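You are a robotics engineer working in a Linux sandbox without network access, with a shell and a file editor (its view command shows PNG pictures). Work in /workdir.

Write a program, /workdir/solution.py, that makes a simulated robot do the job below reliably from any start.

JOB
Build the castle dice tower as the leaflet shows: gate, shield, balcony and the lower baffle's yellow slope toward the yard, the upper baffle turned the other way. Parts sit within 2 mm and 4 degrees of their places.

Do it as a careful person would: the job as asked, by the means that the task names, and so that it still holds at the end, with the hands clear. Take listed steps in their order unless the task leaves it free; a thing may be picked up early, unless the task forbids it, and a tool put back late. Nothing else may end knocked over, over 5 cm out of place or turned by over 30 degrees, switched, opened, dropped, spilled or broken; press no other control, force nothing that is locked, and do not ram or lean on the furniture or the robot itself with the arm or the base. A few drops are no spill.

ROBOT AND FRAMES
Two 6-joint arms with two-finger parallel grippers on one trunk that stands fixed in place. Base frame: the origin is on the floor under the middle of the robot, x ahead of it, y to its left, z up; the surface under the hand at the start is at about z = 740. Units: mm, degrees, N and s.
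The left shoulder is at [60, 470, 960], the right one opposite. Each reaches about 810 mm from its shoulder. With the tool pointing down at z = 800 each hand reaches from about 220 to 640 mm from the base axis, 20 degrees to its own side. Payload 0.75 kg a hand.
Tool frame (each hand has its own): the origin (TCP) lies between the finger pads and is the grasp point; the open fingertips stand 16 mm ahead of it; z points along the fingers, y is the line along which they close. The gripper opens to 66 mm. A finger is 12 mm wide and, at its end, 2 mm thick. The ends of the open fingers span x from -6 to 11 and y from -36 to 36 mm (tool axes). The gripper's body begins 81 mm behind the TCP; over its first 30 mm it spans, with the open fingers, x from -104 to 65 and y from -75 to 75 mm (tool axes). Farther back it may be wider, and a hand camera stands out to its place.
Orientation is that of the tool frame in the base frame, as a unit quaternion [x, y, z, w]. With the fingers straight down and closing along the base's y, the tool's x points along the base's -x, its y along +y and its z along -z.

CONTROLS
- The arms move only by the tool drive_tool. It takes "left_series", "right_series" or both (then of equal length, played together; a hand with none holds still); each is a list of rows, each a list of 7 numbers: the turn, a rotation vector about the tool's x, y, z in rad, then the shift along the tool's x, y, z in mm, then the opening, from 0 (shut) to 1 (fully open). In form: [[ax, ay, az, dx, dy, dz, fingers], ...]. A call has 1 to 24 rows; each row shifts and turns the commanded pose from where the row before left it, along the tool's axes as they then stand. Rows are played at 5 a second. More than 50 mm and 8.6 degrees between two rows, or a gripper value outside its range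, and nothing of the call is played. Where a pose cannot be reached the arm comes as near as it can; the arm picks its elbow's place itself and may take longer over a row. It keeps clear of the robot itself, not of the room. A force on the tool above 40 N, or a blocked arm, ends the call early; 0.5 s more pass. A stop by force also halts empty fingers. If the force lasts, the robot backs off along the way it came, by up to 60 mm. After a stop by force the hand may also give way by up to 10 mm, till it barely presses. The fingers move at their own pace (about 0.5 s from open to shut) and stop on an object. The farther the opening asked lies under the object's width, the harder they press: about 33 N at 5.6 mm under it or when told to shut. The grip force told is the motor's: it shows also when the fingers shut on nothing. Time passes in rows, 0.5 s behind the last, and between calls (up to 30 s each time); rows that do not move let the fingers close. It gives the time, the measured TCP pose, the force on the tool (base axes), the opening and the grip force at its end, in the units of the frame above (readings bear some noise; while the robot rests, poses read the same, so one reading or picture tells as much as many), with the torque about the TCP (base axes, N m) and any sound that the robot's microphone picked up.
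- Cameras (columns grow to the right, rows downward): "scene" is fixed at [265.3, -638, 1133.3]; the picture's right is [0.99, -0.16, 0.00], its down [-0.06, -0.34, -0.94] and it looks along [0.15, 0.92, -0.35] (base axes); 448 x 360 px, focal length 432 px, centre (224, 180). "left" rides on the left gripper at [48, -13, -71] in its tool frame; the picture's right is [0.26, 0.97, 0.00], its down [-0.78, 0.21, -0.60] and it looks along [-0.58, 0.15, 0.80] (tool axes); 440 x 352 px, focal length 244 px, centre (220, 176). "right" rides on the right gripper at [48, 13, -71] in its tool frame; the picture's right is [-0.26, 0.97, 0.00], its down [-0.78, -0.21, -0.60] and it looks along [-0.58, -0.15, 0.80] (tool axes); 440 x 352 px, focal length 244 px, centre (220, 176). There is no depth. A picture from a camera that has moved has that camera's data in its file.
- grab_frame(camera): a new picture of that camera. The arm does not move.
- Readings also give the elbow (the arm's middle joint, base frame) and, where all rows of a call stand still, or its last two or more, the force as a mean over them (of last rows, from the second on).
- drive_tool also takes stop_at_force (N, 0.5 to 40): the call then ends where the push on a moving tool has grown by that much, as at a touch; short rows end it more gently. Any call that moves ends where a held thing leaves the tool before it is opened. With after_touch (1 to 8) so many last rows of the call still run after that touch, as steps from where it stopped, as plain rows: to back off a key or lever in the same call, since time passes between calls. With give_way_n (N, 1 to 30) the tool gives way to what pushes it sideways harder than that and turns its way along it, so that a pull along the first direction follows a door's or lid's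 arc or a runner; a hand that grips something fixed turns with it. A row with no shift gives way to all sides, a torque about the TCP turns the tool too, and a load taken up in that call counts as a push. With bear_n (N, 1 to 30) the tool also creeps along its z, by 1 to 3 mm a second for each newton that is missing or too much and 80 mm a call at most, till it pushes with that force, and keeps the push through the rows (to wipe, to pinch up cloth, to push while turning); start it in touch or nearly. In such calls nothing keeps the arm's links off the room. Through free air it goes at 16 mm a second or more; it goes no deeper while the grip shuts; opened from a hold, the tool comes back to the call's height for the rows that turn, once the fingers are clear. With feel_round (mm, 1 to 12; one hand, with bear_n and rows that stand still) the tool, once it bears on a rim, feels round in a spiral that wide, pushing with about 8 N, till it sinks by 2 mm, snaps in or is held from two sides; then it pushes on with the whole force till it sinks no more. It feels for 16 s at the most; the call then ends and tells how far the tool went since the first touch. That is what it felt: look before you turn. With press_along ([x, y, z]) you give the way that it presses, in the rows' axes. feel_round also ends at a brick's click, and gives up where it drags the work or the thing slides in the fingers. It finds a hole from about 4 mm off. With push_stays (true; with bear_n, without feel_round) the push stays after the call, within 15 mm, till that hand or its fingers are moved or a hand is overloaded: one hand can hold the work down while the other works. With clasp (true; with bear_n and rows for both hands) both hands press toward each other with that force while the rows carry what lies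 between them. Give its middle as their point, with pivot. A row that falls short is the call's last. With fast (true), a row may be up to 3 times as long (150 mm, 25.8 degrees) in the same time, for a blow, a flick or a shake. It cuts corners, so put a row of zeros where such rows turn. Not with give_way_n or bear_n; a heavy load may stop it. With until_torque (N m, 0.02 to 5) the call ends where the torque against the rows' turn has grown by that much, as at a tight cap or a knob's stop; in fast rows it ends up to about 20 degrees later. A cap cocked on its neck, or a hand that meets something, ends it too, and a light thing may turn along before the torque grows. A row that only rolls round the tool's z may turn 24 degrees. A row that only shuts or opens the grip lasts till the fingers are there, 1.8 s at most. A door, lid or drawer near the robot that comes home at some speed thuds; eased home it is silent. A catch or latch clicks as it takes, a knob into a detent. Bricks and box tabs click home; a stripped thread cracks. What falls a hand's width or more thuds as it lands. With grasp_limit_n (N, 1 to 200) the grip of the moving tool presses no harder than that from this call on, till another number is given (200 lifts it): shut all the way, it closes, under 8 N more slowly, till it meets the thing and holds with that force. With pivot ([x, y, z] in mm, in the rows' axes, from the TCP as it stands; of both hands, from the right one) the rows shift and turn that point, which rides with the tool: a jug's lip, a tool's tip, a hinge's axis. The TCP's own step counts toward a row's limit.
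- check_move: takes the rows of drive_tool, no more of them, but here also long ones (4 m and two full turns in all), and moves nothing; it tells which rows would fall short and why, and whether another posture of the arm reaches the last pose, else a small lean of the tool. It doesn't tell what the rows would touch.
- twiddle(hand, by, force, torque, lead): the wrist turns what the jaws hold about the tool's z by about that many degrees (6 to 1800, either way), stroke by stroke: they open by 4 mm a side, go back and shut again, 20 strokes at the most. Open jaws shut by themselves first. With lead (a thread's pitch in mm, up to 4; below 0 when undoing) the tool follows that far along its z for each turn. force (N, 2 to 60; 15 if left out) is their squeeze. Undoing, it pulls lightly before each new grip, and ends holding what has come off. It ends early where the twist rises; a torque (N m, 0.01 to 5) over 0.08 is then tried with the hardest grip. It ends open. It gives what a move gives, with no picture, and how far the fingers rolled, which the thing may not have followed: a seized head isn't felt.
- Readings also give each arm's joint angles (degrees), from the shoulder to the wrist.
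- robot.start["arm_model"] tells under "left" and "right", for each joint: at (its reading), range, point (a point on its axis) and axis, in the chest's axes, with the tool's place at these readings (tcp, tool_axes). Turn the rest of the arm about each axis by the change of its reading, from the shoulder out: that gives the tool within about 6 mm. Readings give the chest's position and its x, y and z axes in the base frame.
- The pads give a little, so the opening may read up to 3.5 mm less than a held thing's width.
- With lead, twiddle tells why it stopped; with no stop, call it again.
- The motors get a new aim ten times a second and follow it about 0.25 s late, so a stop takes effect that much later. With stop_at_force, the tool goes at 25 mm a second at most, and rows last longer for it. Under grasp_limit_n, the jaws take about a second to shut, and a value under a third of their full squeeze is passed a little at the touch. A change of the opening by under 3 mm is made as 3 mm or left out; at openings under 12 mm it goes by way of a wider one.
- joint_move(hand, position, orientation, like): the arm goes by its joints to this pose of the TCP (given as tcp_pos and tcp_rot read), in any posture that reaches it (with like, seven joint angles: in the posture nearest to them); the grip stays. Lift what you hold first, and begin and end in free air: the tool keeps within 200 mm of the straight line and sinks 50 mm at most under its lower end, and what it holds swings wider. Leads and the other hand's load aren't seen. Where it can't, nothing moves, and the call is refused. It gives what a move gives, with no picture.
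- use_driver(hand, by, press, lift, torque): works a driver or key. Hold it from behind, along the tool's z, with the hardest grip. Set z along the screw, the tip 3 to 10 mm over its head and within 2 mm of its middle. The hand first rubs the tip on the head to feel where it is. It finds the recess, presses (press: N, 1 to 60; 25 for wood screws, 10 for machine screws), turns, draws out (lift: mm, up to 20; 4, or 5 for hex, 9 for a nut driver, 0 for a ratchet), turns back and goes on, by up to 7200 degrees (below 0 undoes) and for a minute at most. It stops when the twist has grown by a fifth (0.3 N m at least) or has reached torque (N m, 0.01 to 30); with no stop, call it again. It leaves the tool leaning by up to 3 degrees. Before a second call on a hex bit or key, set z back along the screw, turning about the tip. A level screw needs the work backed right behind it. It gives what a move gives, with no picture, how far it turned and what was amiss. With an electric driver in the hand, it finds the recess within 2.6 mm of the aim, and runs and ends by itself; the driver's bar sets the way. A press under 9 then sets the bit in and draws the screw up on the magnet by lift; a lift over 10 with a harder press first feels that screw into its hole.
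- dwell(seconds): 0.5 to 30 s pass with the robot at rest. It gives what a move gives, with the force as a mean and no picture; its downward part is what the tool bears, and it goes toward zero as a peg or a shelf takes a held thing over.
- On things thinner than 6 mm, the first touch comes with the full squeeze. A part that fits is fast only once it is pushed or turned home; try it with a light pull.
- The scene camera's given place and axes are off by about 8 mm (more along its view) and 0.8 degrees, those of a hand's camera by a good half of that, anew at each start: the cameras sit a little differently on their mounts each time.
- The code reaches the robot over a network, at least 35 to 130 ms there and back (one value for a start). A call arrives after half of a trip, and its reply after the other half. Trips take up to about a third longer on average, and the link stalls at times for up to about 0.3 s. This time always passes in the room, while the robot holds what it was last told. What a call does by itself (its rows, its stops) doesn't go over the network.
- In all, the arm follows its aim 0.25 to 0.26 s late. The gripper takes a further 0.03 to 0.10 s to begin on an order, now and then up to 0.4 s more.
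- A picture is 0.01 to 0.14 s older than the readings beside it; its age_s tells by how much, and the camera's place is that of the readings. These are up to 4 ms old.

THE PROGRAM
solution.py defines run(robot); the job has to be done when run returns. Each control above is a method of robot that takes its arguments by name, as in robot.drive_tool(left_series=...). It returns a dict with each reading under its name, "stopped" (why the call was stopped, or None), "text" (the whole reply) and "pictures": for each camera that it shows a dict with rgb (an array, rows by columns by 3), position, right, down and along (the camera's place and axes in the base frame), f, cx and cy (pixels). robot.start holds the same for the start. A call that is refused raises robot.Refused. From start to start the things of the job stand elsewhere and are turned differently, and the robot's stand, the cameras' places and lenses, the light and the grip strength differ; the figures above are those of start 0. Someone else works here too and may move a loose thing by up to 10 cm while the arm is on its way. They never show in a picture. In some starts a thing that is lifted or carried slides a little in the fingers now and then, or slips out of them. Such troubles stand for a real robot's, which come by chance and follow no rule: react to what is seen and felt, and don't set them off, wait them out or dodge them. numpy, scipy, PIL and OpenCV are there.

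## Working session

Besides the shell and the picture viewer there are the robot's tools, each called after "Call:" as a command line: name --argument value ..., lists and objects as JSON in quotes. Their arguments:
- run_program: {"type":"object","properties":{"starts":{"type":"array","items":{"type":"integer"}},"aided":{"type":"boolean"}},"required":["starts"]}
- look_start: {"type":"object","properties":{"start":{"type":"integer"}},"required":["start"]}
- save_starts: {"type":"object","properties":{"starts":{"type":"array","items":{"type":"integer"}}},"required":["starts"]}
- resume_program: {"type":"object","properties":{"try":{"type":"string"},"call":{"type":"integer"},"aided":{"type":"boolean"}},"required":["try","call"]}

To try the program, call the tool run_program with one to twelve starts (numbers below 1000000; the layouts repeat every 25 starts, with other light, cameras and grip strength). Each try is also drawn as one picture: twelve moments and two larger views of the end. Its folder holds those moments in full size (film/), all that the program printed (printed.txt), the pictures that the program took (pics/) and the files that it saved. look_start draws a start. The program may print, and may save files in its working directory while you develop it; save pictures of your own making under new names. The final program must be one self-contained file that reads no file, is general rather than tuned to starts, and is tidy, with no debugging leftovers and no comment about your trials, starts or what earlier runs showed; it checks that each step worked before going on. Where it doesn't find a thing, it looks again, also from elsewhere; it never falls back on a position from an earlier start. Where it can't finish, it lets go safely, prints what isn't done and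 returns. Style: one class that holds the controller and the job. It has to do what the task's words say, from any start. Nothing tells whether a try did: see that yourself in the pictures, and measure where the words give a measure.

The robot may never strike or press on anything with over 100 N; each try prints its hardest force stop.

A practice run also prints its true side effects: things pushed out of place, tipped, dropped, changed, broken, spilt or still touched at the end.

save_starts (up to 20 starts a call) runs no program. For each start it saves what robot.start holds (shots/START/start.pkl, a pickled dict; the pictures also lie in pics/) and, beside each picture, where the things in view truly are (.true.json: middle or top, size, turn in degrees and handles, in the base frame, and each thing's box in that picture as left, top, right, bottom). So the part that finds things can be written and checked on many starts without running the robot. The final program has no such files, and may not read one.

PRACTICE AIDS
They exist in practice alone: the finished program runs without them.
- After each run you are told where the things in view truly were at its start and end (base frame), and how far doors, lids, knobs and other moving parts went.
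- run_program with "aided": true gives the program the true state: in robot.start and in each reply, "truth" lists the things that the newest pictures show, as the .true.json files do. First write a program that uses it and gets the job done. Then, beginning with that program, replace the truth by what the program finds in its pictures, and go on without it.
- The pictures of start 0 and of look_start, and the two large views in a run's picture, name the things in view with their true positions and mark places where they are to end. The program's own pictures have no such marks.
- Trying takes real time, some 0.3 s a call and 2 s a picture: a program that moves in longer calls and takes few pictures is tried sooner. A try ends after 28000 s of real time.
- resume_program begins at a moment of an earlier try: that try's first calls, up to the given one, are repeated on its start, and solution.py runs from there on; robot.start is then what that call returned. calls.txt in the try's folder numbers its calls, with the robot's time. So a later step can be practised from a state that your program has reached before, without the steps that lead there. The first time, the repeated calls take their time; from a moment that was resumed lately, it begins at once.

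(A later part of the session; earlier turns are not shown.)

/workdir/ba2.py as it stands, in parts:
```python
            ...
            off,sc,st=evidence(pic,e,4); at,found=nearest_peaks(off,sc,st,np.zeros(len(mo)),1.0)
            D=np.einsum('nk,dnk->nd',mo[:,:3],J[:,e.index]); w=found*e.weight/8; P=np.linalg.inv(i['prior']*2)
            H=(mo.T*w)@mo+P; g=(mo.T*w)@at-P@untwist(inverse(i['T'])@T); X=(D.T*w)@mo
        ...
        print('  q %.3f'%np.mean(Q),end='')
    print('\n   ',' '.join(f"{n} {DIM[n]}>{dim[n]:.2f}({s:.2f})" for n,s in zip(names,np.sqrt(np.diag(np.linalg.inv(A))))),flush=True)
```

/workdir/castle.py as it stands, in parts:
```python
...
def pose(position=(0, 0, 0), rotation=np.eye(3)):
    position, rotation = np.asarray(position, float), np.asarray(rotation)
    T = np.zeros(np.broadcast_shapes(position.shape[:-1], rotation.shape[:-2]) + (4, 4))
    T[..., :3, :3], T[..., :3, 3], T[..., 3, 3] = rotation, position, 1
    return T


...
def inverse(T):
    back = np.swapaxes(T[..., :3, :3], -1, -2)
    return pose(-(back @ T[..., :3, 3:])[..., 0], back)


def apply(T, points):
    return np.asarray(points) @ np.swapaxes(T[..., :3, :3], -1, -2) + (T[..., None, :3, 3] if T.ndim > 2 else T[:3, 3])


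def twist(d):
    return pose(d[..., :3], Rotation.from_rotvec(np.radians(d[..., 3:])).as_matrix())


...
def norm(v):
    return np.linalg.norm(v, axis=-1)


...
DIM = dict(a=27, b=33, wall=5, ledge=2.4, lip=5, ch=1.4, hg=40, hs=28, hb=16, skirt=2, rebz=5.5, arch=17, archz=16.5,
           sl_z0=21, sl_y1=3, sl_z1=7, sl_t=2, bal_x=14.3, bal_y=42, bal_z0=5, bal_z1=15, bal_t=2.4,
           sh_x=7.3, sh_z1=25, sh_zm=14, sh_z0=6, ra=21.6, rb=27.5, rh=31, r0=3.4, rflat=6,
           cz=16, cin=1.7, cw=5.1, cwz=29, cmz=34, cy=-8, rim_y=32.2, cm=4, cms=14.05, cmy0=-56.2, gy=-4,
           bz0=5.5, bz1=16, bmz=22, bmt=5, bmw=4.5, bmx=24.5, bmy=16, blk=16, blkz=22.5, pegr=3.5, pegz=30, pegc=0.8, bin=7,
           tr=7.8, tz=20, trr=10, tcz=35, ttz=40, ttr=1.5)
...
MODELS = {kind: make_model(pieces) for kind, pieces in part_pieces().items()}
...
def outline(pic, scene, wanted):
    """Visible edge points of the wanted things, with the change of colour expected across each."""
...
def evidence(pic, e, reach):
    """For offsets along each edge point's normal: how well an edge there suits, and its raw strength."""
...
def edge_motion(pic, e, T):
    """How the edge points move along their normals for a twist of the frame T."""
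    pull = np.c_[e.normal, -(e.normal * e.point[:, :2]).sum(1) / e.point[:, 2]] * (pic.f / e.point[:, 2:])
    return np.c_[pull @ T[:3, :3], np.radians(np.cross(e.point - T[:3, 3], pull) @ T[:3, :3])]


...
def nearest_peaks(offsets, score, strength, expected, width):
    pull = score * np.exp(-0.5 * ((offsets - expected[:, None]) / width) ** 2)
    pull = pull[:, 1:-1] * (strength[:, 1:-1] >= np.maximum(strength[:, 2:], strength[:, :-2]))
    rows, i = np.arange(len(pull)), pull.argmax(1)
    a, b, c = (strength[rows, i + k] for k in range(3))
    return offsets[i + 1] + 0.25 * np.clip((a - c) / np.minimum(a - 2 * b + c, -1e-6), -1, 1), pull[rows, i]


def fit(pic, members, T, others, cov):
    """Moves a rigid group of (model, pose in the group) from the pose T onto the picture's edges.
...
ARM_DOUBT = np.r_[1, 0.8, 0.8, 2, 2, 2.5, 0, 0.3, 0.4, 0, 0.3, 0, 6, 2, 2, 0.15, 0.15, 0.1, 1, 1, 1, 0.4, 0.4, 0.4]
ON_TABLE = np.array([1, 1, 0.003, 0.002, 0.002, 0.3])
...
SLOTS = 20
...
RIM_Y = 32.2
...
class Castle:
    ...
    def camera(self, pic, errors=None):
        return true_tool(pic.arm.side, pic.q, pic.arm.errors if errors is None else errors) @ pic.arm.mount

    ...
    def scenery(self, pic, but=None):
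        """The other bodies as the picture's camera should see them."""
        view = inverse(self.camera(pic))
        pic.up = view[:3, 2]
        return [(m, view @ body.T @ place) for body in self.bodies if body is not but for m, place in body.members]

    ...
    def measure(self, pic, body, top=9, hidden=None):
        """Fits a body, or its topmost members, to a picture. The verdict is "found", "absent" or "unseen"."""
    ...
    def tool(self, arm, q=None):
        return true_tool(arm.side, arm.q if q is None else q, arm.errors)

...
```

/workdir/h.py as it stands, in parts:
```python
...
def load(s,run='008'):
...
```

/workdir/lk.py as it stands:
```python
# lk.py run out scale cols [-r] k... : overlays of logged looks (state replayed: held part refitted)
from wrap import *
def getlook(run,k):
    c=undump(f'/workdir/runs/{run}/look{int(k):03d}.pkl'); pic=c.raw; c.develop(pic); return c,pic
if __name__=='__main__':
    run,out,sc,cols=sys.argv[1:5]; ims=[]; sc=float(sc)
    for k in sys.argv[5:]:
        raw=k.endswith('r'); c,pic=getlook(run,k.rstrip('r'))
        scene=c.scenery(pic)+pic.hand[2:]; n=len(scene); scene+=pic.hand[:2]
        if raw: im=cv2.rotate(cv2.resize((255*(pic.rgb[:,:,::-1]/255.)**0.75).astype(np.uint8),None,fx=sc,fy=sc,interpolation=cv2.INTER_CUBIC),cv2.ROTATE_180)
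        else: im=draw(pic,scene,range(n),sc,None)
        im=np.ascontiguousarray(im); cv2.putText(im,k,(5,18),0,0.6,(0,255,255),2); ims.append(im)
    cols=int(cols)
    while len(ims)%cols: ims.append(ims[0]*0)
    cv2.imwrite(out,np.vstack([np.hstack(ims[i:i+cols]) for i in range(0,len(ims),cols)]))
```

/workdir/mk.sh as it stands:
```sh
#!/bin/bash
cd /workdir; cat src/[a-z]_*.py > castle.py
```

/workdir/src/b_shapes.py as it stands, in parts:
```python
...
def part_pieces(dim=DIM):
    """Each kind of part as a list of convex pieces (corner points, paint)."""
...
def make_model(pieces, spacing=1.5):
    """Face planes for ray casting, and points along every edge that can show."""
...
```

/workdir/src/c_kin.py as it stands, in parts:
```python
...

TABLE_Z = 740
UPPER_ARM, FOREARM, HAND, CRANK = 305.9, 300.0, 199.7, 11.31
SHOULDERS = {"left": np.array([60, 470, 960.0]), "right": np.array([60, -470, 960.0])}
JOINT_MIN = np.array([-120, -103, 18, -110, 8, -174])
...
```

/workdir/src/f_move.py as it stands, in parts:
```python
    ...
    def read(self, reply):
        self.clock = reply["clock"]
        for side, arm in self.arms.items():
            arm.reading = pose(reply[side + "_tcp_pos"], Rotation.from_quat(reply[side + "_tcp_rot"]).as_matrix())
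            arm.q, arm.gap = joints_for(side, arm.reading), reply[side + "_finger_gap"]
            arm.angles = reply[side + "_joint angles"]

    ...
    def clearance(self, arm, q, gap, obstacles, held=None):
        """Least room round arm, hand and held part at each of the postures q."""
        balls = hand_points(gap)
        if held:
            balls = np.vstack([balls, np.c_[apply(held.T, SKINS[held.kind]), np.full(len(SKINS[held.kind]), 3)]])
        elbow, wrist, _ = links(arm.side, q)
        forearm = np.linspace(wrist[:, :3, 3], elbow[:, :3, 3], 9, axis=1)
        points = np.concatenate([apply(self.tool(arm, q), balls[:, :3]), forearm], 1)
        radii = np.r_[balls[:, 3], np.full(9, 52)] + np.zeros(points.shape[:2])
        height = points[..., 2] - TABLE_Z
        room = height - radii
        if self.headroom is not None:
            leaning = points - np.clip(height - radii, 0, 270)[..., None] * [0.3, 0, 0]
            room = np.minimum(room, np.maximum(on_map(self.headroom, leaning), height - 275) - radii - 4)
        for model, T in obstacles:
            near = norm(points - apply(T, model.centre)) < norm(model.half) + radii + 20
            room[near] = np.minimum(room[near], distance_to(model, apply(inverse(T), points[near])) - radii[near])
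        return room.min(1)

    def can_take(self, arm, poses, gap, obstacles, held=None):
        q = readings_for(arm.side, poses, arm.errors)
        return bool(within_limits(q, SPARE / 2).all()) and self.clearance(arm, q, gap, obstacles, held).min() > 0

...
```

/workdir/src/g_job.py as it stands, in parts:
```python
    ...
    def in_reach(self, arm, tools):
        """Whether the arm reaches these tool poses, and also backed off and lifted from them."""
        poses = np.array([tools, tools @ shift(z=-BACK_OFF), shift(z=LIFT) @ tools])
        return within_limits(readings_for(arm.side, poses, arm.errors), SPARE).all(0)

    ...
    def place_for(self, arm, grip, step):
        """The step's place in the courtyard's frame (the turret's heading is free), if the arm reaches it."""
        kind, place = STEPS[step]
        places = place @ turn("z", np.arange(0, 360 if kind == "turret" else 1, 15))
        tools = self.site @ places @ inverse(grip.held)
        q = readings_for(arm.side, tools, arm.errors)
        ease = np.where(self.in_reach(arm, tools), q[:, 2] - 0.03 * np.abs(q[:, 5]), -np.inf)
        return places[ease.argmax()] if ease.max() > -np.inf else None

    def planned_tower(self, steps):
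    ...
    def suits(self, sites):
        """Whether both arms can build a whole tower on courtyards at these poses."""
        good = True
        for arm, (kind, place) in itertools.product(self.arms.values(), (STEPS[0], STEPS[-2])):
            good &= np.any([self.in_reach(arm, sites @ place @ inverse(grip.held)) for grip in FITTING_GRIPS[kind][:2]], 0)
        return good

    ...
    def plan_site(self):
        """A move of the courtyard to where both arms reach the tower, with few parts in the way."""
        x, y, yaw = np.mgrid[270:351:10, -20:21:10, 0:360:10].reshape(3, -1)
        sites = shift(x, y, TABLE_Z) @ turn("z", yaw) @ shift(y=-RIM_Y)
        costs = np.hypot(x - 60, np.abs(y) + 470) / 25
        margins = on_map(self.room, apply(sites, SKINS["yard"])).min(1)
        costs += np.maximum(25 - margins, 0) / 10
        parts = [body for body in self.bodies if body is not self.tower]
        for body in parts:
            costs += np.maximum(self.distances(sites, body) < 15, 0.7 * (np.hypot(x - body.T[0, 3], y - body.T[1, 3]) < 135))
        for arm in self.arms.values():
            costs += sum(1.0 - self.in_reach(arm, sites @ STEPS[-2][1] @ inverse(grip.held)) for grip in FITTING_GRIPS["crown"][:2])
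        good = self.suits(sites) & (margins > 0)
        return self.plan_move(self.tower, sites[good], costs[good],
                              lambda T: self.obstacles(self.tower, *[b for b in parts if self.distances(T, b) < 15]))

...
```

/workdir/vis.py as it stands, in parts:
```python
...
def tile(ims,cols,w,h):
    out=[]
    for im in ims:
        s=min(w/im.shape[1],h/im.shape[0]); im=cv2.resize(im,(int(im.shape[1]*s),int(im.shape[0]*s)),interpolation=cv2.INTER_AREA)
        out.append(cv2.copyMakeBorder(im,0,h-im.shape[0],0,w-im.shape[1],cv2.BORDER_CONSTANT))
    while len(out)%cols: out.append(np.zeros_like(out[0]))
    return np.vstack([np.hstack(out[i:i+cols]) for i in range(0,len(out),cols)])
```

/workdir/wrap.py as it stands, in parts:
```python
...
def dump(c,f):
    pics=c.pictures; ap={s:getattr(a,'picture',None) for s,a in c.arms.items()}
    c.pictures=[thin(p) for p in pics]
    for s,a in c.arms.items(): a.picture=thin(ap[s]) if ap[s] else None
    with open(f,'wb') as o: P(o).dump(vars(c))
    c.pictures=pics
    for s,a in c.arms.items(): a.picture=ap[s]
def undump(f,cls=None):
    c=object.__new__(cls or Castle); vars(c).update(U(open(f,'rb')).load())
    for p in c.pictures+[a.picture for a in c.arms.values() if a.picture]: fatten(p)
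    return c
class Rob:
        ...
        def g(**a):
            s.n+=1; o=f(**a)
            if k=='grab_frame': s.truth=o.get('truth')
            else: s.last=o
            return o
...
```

Call:
run_program --starts '[5,11]' --aided true

```text
start 5: the program ran to its end; ended at 328 s after 209 calls; force stops 1, the hardest at 46 N; side effects: none; picture: runs/013_start5/film.png
truly, at the start (base frame, mm): castle courtyard middle [561.0, 202.0, 754.0], turned -72.0 degrees; beige ramp middle [329.0, 141.0, 755.0], turned 69.0 degrees; gate storey middle [287.0, 242.0, 762.0], turned -134.0 degrees; baffle floor middle [487.0, 389.0, 750.0], turned 138.0 degrees; shield storey middle [422.0, -75.0, 756.0], turned -178.0 degrees; baffle floor middle [607.0, 410.0, 750.0], turned 126.0 degrees; balcony storey middle [506.0, -147.0, 756.0], turned 57.0 degrees; battlements middle [440.0, 24.0, 755.0], turned 7.0 degrees; red roofed turret middle [322.0, -101.0, 758.0], turned 145.0 degrees
truly, at the end (base frame, mm): castle courtyard middle [561.0, 202.0, 754.0], turned -72.0 degrees; beige ramp middle [329.0, 141.0, 755.0], turned 69.0 degrees; gate storey middle [263.0, 263.0, 762.0], turned 156.0 degrees; baffle floor middle [550.0, 444.0, 750.0], turned 125.0 degrees; shield storey middle [422.0, -75.0, 756.0], turned -178.0 degrees; baffle floor middle [607.0, 410.0, 750.0], turned 126.0 degrees; balcony storey middle [506.0, -147.0, 756.0], turned 57.0 degrees; battlements middle [440.0, 24.0, 755.0], turned 7.0 degrees; red roofed turret middle [322.0, -101.0, 758.0], turned 145.0 degrees
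calls 209 real 388 members [1]

start 11: the program ran to its end; ended at 296 s after 180 calls; force stops 0; side effects: none; picture: runs/013_start11/film.png
truly, at the start (base frame, mm): castle courtyard middle [400.0, 321.0, 754.0], turned -73.0 degrees; beige ramp middle [535.0, 528.0, 755.0], turned -174.0 degrees; gate storey middle [601.0, 77.0, 762.0], turned -178.0 degrees; baffle floor middle [589.0, 396.0, 750.0], turned 98.0 degrees; shield storey middle [423.0, -131.0, 756.0], turned -103.0 degrees; baffle floor middle [349.0, 463.0, 750.0], turned -60.0 degrees; balcony storey middle [323.0, 137.0, 756.0], turned 142.0 degrees; battlements middle [481.0, 194.0, 755.0], turned 67.0 degrees; red roofed turret middle [437.0, 72.0, 758.0], turned 86.0 degrees
truly, at the end (base frame, mm): castle courtyard middle [400.0, 321.0, 754.0], turned -73.0 degrees; beige ramp middle [535.0, 528.0, 755.0], turned -174.0 degrees; gate storey middle [601.0, 77.0, 762.0], turned -178.0 degrees; shield storey middle [423.0, -131.0, 756.0], turned -103.0 degrees; baffle floor middle [349.0, 463.0, 750.0], turned -60.0 degrees; balcony storey middle [323.0, 137.0, 756.0], turned 142.0 degrees; red roofed turret middle [437.0, 72.0, 758.0], turned 86.0 degrees; leaflet middle [792.0, 130.0, 873.0], turned -75.0 degrees
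calls 180 real 339 members [1]
```

```bash
cd /workdir && for r in 013_start5 013_start11; do head -3 runs/$r/log.txt | cut -c1-300; cut -d']' -f2 runs/$r/log.txt | tail -n +2| sort | uniq -c | tr -s ' \n' ' '; echo; done
```

```text
[32 35s 59r] found gate(283,241,-134;609) baffle(482,390,138;8029) yard(558,202,-72;25636) baffle(603,410,127;3606) ramp(326,140,69;1410) crown(437,24,8;231) shield(419,-75,-178;381) balcony(500,-145,57;307) turret(319,-101,-0;1216)
[36 63s 87r] gate found
[40 67s 92r] gate found
 1 T the left arm was stopped: stopped in row 16 (left hand): the force on the tool passed its limit at 46 N (the readings are from after the stop); the commanded pose is now the measured one 2 baffle absent 10 baffle found 6 balcony found 6 crown found 1 end 5 gate found 6 ramp found 6 shield found 6 turret found 6 yard found 
[32 36s 62r] found baffle(349,465,-60;1665) yard(400,323,-73;30980) crown(482,195,67;808) baffle(590,398,97;4556) ramp(536,531,-174;989) turret(438,72,-0;1158) gate(603,78,-178;583) balcony(321,133,142;434) shield(423,-132,-102;180)
[36 68s 88r] baffle found
[39 72s 93r] baffle found
 6 baffle absent 6 baffle found 6 balcony found 6 crown found 1 end 6 ramp found 6 shield found 6 turret found 6 yard found 
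```

```bash
cd /workdir && grep -n -B3 -A3 " T the" runs/013_start5/log.txt | cut -c1-90; grep -n absent runs/013_start5/log.txt runs/013_start11/log.txt | cut -c1-90; cat > t17.py <<'E'
from lk import *
c=undump(sorted(glob.glob('runs/013_start5/ck*'))[-1])
for p in c.pictures[12:28]: print('%.0f'%p.clock,p.arm.side,p.q.round(),c.tool(p.arm,p.q)[:3,3].round())
E
python t17.py
```

```text
4-[43 70s 96r] gate found
5-[46 73s 99r] gate found
6-[49 76s 103r] gate found
7:[53 87s 117r] T the left arm was stopped: stopped in row 16 (left hand): the force on th
8-[57 92s 124r] baffle found
9-[60 96s 129r] baffle found
10-[63 99s 133r] baffle found
runs/013_start5/log.txt:12:[69 107s 143r] baffle absent
runs/013_start5/log.txt:13:[72 112s 149r] baffle absent
runs/013_start11/log.txt:20:[93 158s 186r] baffle absent
runs/013_start11/log.txt:21:[95 160s 188r] baffle absent
runs/013_start11/log.txt:22:[98 164s 192r] baffle absent
runs/013_start11/log.txt:23:[101 168s 197r] baffle absent
runs/013_start11/log.txt:24:[104 172s 201r] baffle absent
runs/013_start11/log.txt:25:[107 177s 206r] baffle absent
32 right [32. 28. 73. -0. 79.  0.] [ 469. -211.  937.]
35 right [72. 29. 72.  0. 79. -0.] [209.  -6. 937.]
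63 left [ -50.   24.  114.    2.   41. -142.] [300. 182. 784.]
67 left [ -56.   20.  122.    3.   37. -102.] [257. 189. 786.]
70 left [-56.  16. 131.   3.  32. -57.] [230. 222. 782.]
73 left [-53.   6. 143.   2.  30. -34.] [209. 272. 797.]
76 left [-58.   3. 141.   2.  34. -69.] [196. 258. 814.]
92 left [ -13.   43.   83.    3.   55. -150.] [531. 372. 759.]
96 left [ -18.   39.   91.    2.   50. -109.] [498. 334. 760.]
99 left [-19.  32. 104.   3.  43. -65.] [457. 341. 767.]
103 left [-15.  28. 112.   2.  39. -17.] [428. 377. 763.]
107 left [ -5.  28. 110.   1.  41.  69.] [456. 436. 776.]
112 left [ -7.  39.  88.   2.  52. 157.] [530. 422. 776.]
124 left [ -28.   64.   33.   -6.   72. -146.] [608. 158. 807.]
129 left [-41.  44.  80.  15.  50. -65.] [477. 157. 776.]
132 left [-31.  59.  43. -10.  86. -61.] [514. 152. 813.]
```

View /workdir/runs/013_start5/film.png

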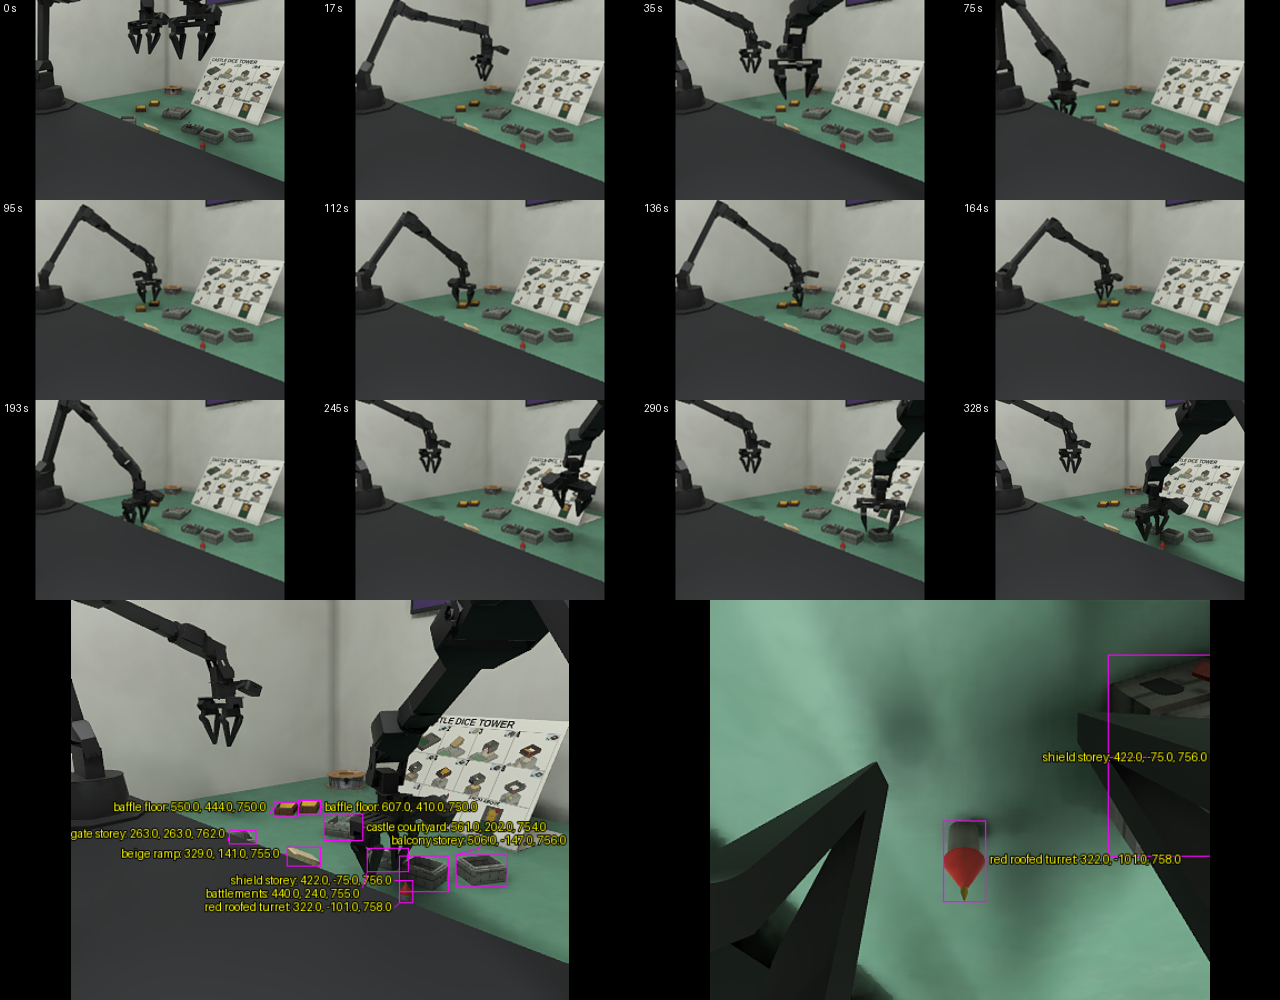

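```bash
cd /workdir && cat > t18.py <<'E'
from lk import *
c=undump(sorted(glob.glob('runs/013_start5/ck*'))[-1])
ims=[]; 
def lines(im,Tc,f,mid):
    for (x,z),col in(((150,890),(0,0,255)),((150,860),(0,255,255)),((120,890),(255,0,0)),((150,740),(255,255,255))):
        P=apply(inverse(Tc),np.c_[np.full(60,x),np.linspace(-600,600,60),np.full(60,z)]); P=P[P[:,2]>20]
        for u in P[:,:2]/P[:,2:]*f+mid:
            if np.abs(u).max()<2000: cv2.circle(im,tuple(u.round().astype(int)),1,col,-1)
    return cv2.copyMakeBorder(im,0,360-im.shape[0],0,448-im.shape[1],0)
for s in(0,5,3,8):
    p=pickle.load(open(f'shots/{s}/start.pkl','rb'))['pictures']['scene']
    ims.append(lines((255*(p['rgb'][:,:,::-1]/255.)**0.6).astype(np.uint8).copy(),pose(p['position'],np.c_[p['right'],p['down'],p['along']]),p['f'],[p['cx'],p['cy']])); print(p['position'])
for k in(5,6,13,18):
    p=c.pictures[k]; ims.append(lines((255*(p.shot['rgb'][:,:,::-1]/255.)**0.6).astype(np.uint8).copy(),c.camera(p),p.f,p.middle))
cv2.imwrite('tmp/a.png',np.vstack([np.hstack(ims[:4]),np.hstack(ims[4:])]))
E
python t18.py
```

```text
[ 265.3 -638.  1133.3]
[-218.5 -432.7 1073. ]
[  221.2 -1089.9  1266.7]
[ 273.4 -754.6 1104.3]
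```

View /workdir/tmp/a.png

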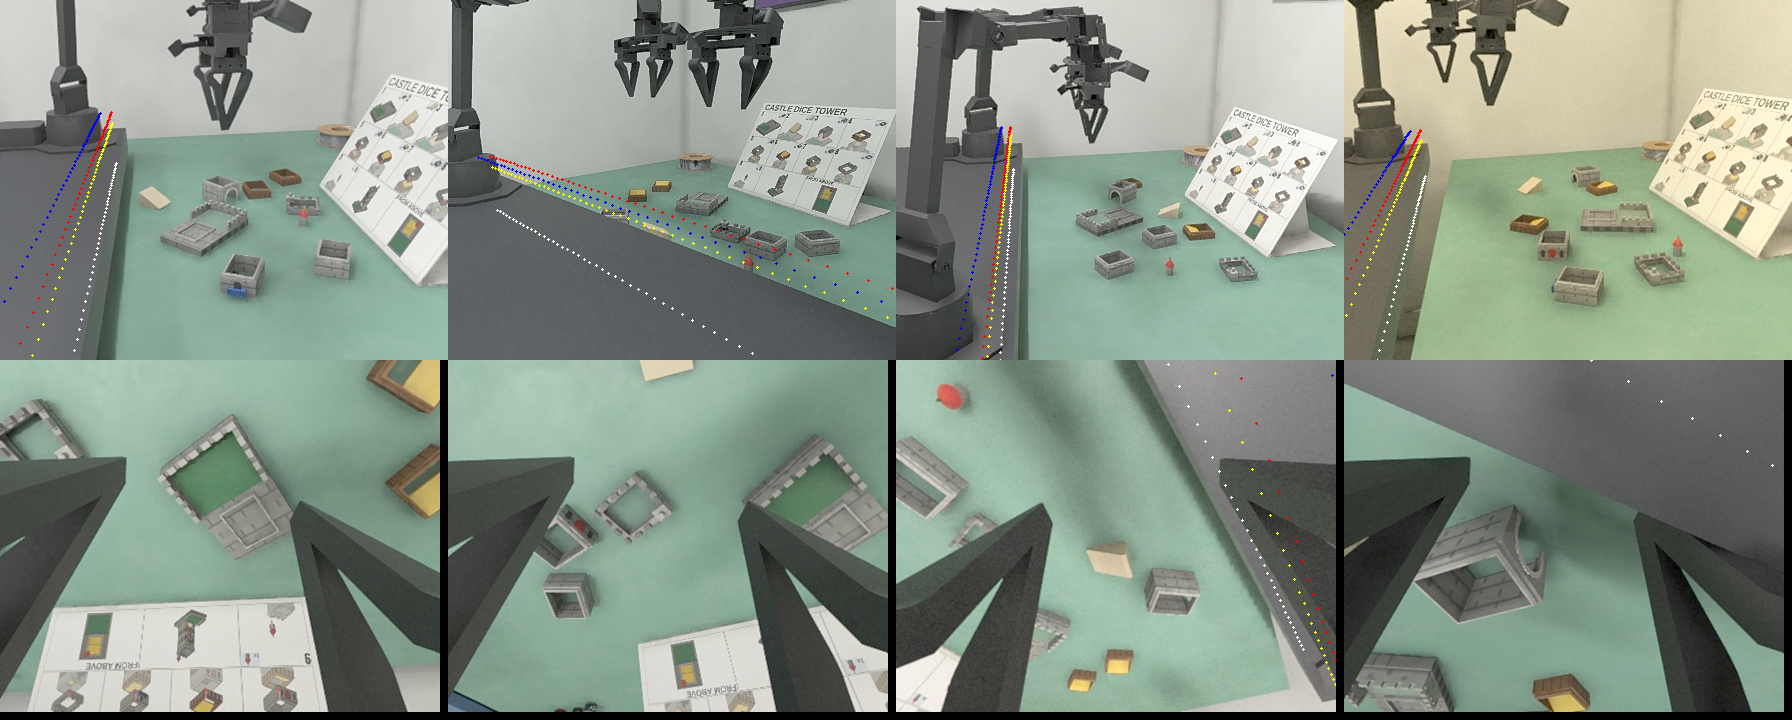

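```bash
cd /workdir && python - <<'E'
p='src/f_move.py'; s=open(p).read()
s=s.replace('''        room = height - radii
''','''        room = np.minimum(height, norm(np.maximum(points[..., ::2] - STAND_EDGE, 0))) - radii
''')
open(p,'w').write(s)
p='src/c_kin.py'; s=open(p).read()
s=s.replace('TABLE_Z = 740\n','TABLE_Z = 740\nSTAND_EDGE = (186, 835)  # x and z of the front edge of the slab that carries the arms\n')
open(p,'w').write(s)
p='src/g_job.py'; s=open(p).read()
s=s.replace('''        ease = np.where(self.in_reach(arm, tools), q[:, 2] - 0.03 * np.abs(q[:, 5]), -np.inf)
        return places[ease.argmax()] if ease.max() > -np.inf else None
''','''        for k in np.argsort(0.03 * np.abs(q[:, 5]) - q[:, 2]):
            if self.in_reach(arm, tools[k]) and self.can_take(arm, tools[k:k + 1], grip.opening, []):
                return places[k]
        return None
''')
s=s.replace("np.mgrid[270:351:10,","np.mgrid[290:351:10,")
s=s.replace('''        good = True
        for arm, (kind''','''        good = (sites @ [0, RIM_Y, 0, 1])[..., 0] > 275
        for arm, (kind''')
open(p,'w').write(s)
E
./mk.sh; cat > ba3.py <<'E'
from lk import *
import ast
dim=dict(DIM)
FREE='cz cin cw cwz cmz cy rim_y cm cms cmy0 gy ledge wall lip ch a b ra rb rh r0 rflat hg arch archz hb sl_z0 sl_y1 sl_z1 hs sh_x sh_z1 sh_zm sh_z0 bal_x bal_y bal_z0 bal_z1 bal_t bz0 bz1 bmz bmt bmw bmx bmy blk blkz pegr pegz bin tr tz trr tcz ttz ttr'.split()
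FREE+=[k for k in DIM if k.startswith('x_')]
cs=[undump(sorted(glob.glob(f'runs/{r}/ck*'))[-1]) for r in sys.argv[2:]]
for c in cs:
    c.items=[]
    for p in c.pictures:
        for b in c.bodies:
            if b.kind=='gate' and p.clock>80 and len(c.pictures)>66 and norm(b.T[:2,3]-[283,241])<20: continue
            T=inverse(c.camera(p))@b.T
            if norm(apply(T,MODELS[b.kind].centre))<(260 if b.kind=='yard' else 215): c.items.append((p,b))
    c.cov[:48,:48]+=np.diag(np.r_[ARM_DOUBT,ARM_DOUBT]**2)*0.002
nd=len(FREE)
for it in range(int(sys.argv[1])):
    pcs=part_pieces(dim); J={}
    for k in MODELS:
        m=make_model(pcs[k]); vars(MODELS[k]).update(vars(m)); J[k]=[]
    for n in FREE:
        p2=part_pieces({**dim,n:dim[n]+0.01})
        for k,m in MODELS.items():
            d=(np.vstack([p for p,_ in p2[k]])-m.corners)/0.01; J[k].append(d[m.i]*(1-m.share)+d[m.j]*m.share)
    J={k:np.array(v) for k,v in J.items()}
    A=np.eye(nd)*1.0; B=np.zeros(nd); back=[]; Q={}
    for c in cs:
        nx=len(c.cov); N=np.zeros((nx+nd,nx+nd)); g=np.zeros(nx+nd)
        sig=np.r_[ARM_DOUBT,ARM_DOUBT,np.tile(ON_TABLE*[20,20,1,1,1,20],SLOTS)]+1e-4; N[:nx,:nx]+=np.diag(sig**-2.); g[:48]-=np.r_[c.arms['left'].errors,c.arms['right'].errors]/sig[:48]**2
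        for p,b in c.items:
            m=c.measure(p,b)
            if m.verdict!='found' or m.fit.quality<0.35: continue
            T=m.fit.T; e=outline(p,[(MODELS[b.kind],T)]+p.hand+c.scenery(p,b),[0]); mo=edge_motion(p,e,T)
            off,sc,st=evidence(p,e,4); at,found=nearest_peaks(off,sc,st,np.zeros(len(mo)),1.0)
            D=np.einsum('nk,dnk->nd',mo[:,:3],J[b.kind][:,e.index]); w=found*e.weight/8; P=np.linalg.inv(m.noise)
            G=np.c_[mo,np.zeros((len(mo),nx)),D]; K=np.c_[np.eye(6),-m.H,np.zeros((6,nd))]
            H=(G.T*w)@G+K.T@P@K; r=(G.T*w)@at-K.T@P@m.offset
            X=np.linalg.solve(H[:6,:6],H[:6,6:]); N+=H[6:,6:]-H[6:,:6]@X; g+=r[6:]-X.T@r[:6]
            Q.setdefault(b.kind,[]).append(np.r_[m.fit.quality,m.offset])
        X=np.linalg.solve(N[:nx,:nx],N[:nx,nx:]); x0=np.linalg.solve(N[:nx,:nx],g[:nx]); A+=N[nx:,nx:]-N[nx:,:nx]@X; B+=g[nx:]-X.T@g[:nx]; back.append((x0,X))
    d=np.linalg.solve(A,B)
    for n,x in zip(FREE,d): dim[n]+=x
    for c,(x0,X) in zip(cs,back):
        ch=x0-X@d
        for a in c.arms.values(): a.errors=a.errors+ch[a.slot]
        for b in c.bodies: b.T=b.T@twist(ch[b.slot])
for k,v in Q.items(): print(k,len(v),np.mean(v,0),np.std(v,0)[1:])
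print(' '.join(f"{n} {DIM[n]}>{dim[n]:.2f}({s:.2f})" for n,s in zip(FREE,np.sqrt(np.diag(np.linalg.inv(A))))))
for c in cs:
    for a in c.arms.values(): print(a.errors)
pickle.dump(dim,open('tmp/dim.pkl','wb'))
for c,r in zip(cs,sys.argv[2:]): dump(c,f'tmp/ba_{r}.pkl')
E
time python ba3.py 4 013_start5 013_start11
```

```text
gate 5 [ 0.56 -0.03  0.03  0.07 -0.08  0.2  -0.03] [0.12 0.24 0.25 0.18 0.07 0.08]
ramp 16 [ 0.59  0.02 -0.01  0.09 -0.04 -0.01 -0.01] [0.2  0.2  0.33 0.16 0.14 0.09]
baffle 20 [ 0.49 -0.02 -0.04 -0.13 -0.17  0.06  0.01] [0.22 0.21 0.31 0.22 0.16 0.08]
yard 18 [ 0.5   0.01  0.03  0.2   0.06 -0.08 -0.01] [0.21 0.3  0.39 0.17 0.23 0.1 ]
crown 22 [ 0.49 -0.04 -0.02 -0.12  0.    0.12  0.02] [0.23 0.32 0.41 0.17 0.21 0.11]
shield 23 [ 0.52 -0.02 -0.03  0.03 -0.06  0.02 -0.02] [0.37 0.4  0.36 0.26 0.19 0.11]
balcony 18 [ 0.51 -0.03 -0.05  0.08 -0.03 -0.04 -0.01] [0.33 0.26 0.44 0.18 0.26 0.09]
turret 16 [ 0.48 -0.07  0.    0.02 -0.07  0.06  0.02] [0.24 0.25 0.31 0.16 0.11 0.51]
cz 16>14.66(0.11) cin 1.7>1.91(0.05) cw 5.1>5.35(0.05) cwz 29>28.13(0.12) cmz 34>33.09(0.12) cy -8>-8.13(0.12) rim_y 32.2>32.24(0.07) cm 4>4.12(0.04) cms 14.05>14.02(0.02) cmy0 -56.2>-55.91(0.08) gy -4>-3.91(0.07) ledge 2.4>2.30(0.02) wall 5>5.32(0.02) lip 5>4.99(0.02) ch 1.4>1.60(0.02) a 27>27.02(0.02) b 33>33.05(0.03) ra 21.6>21.65(0.05) rb 27.5>27.57(0.06) rh 31>30.23(0.12) r0 3.4>4.03(0.14) rflat 6>6.22(0.11) hg 40>39.48(0.15) arch 17>16.33(0.21) archz 16.5>16.60(0.36) hb 16>15.82(0.07) sl_z0 21>21.24(0.09) sl_y1 3>2.73(0.07) sl_z1 7>6.60(0.10) hs 28>27.45(0.05) sh_x 7.3>7.10(0.10) sh_z1 25>23.65(0.13) sh_zm 14>12.21(0.36) sh_z0 6>3.66(0.39) bal_x 14.3>14.19(0.09) bal_y 42>42.02(0.09) bal_z0 5>5.07(0.20) bal_z1 15>15.21(0.13) bal_t 2.4>2.33(0.11) bz0 5.5>4.63(0.09) bz1 16>14.54(0.07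) bmz 22>20.45(0.07) bmt 5>5.05(0.03) bmw 4.5>4.46(0.03) bmx 24.5>24.44(0.06) bmy 16>15.94(0.05) blk 16>16.19(0.06) blkz 22.5>21.36(0.10) pegr 3.5>3.56(0.05) pegz 30>29.35(0.11) bin 7>7.16(0.03) tr 7.8>7.96(0.07) tz 20>20.43(0.16) trr 10>10.00(0.06) tcz 35>35.20(0.15) ttz 40>40.80(0.22) ttr 1.5>1.48(0.05)
[ 0.74 -0.18  0.02 -1.84  0.81  1.68 -0.    0.04 -0.15 -0.    0.09 -0.    1.41  0.18 -0.5  -0.01  0.12  0.01  0.46  0.09 -0.05 -0.01  0.36  0.04]
[-0.3  -0.2   0.38  0.86 -0.97  2.18  0.   -0.02  0.18  0.    0.16  0.   -1.03 -0.21  0.77  0.04  0.17 -0.    0.43  0.01  0.01  0.07 -0.28  0.06]
[ 0.14  0.53  0.42  3.29  1.79  0.78 -0.   -0.19  0.12 -0.    0.05 -0.    0.17  0.07  1.75  0.29 -0.43  0.    0.4  -0.22  0.27  0.15 -0.36  0.02]
[-0.   -0.04  0.28 -0.25 -0.49  1.74 -0.   -0.05 -0.04 -0.   -0.01 -0.   -0.    0.   -0.03 -0.06 -0.06 -0.    0.37 -0.33  0.08 -0.54 -0.2   0.04]
real	1m16.755s
user	1m13.925s
sys	0m2.807s
```

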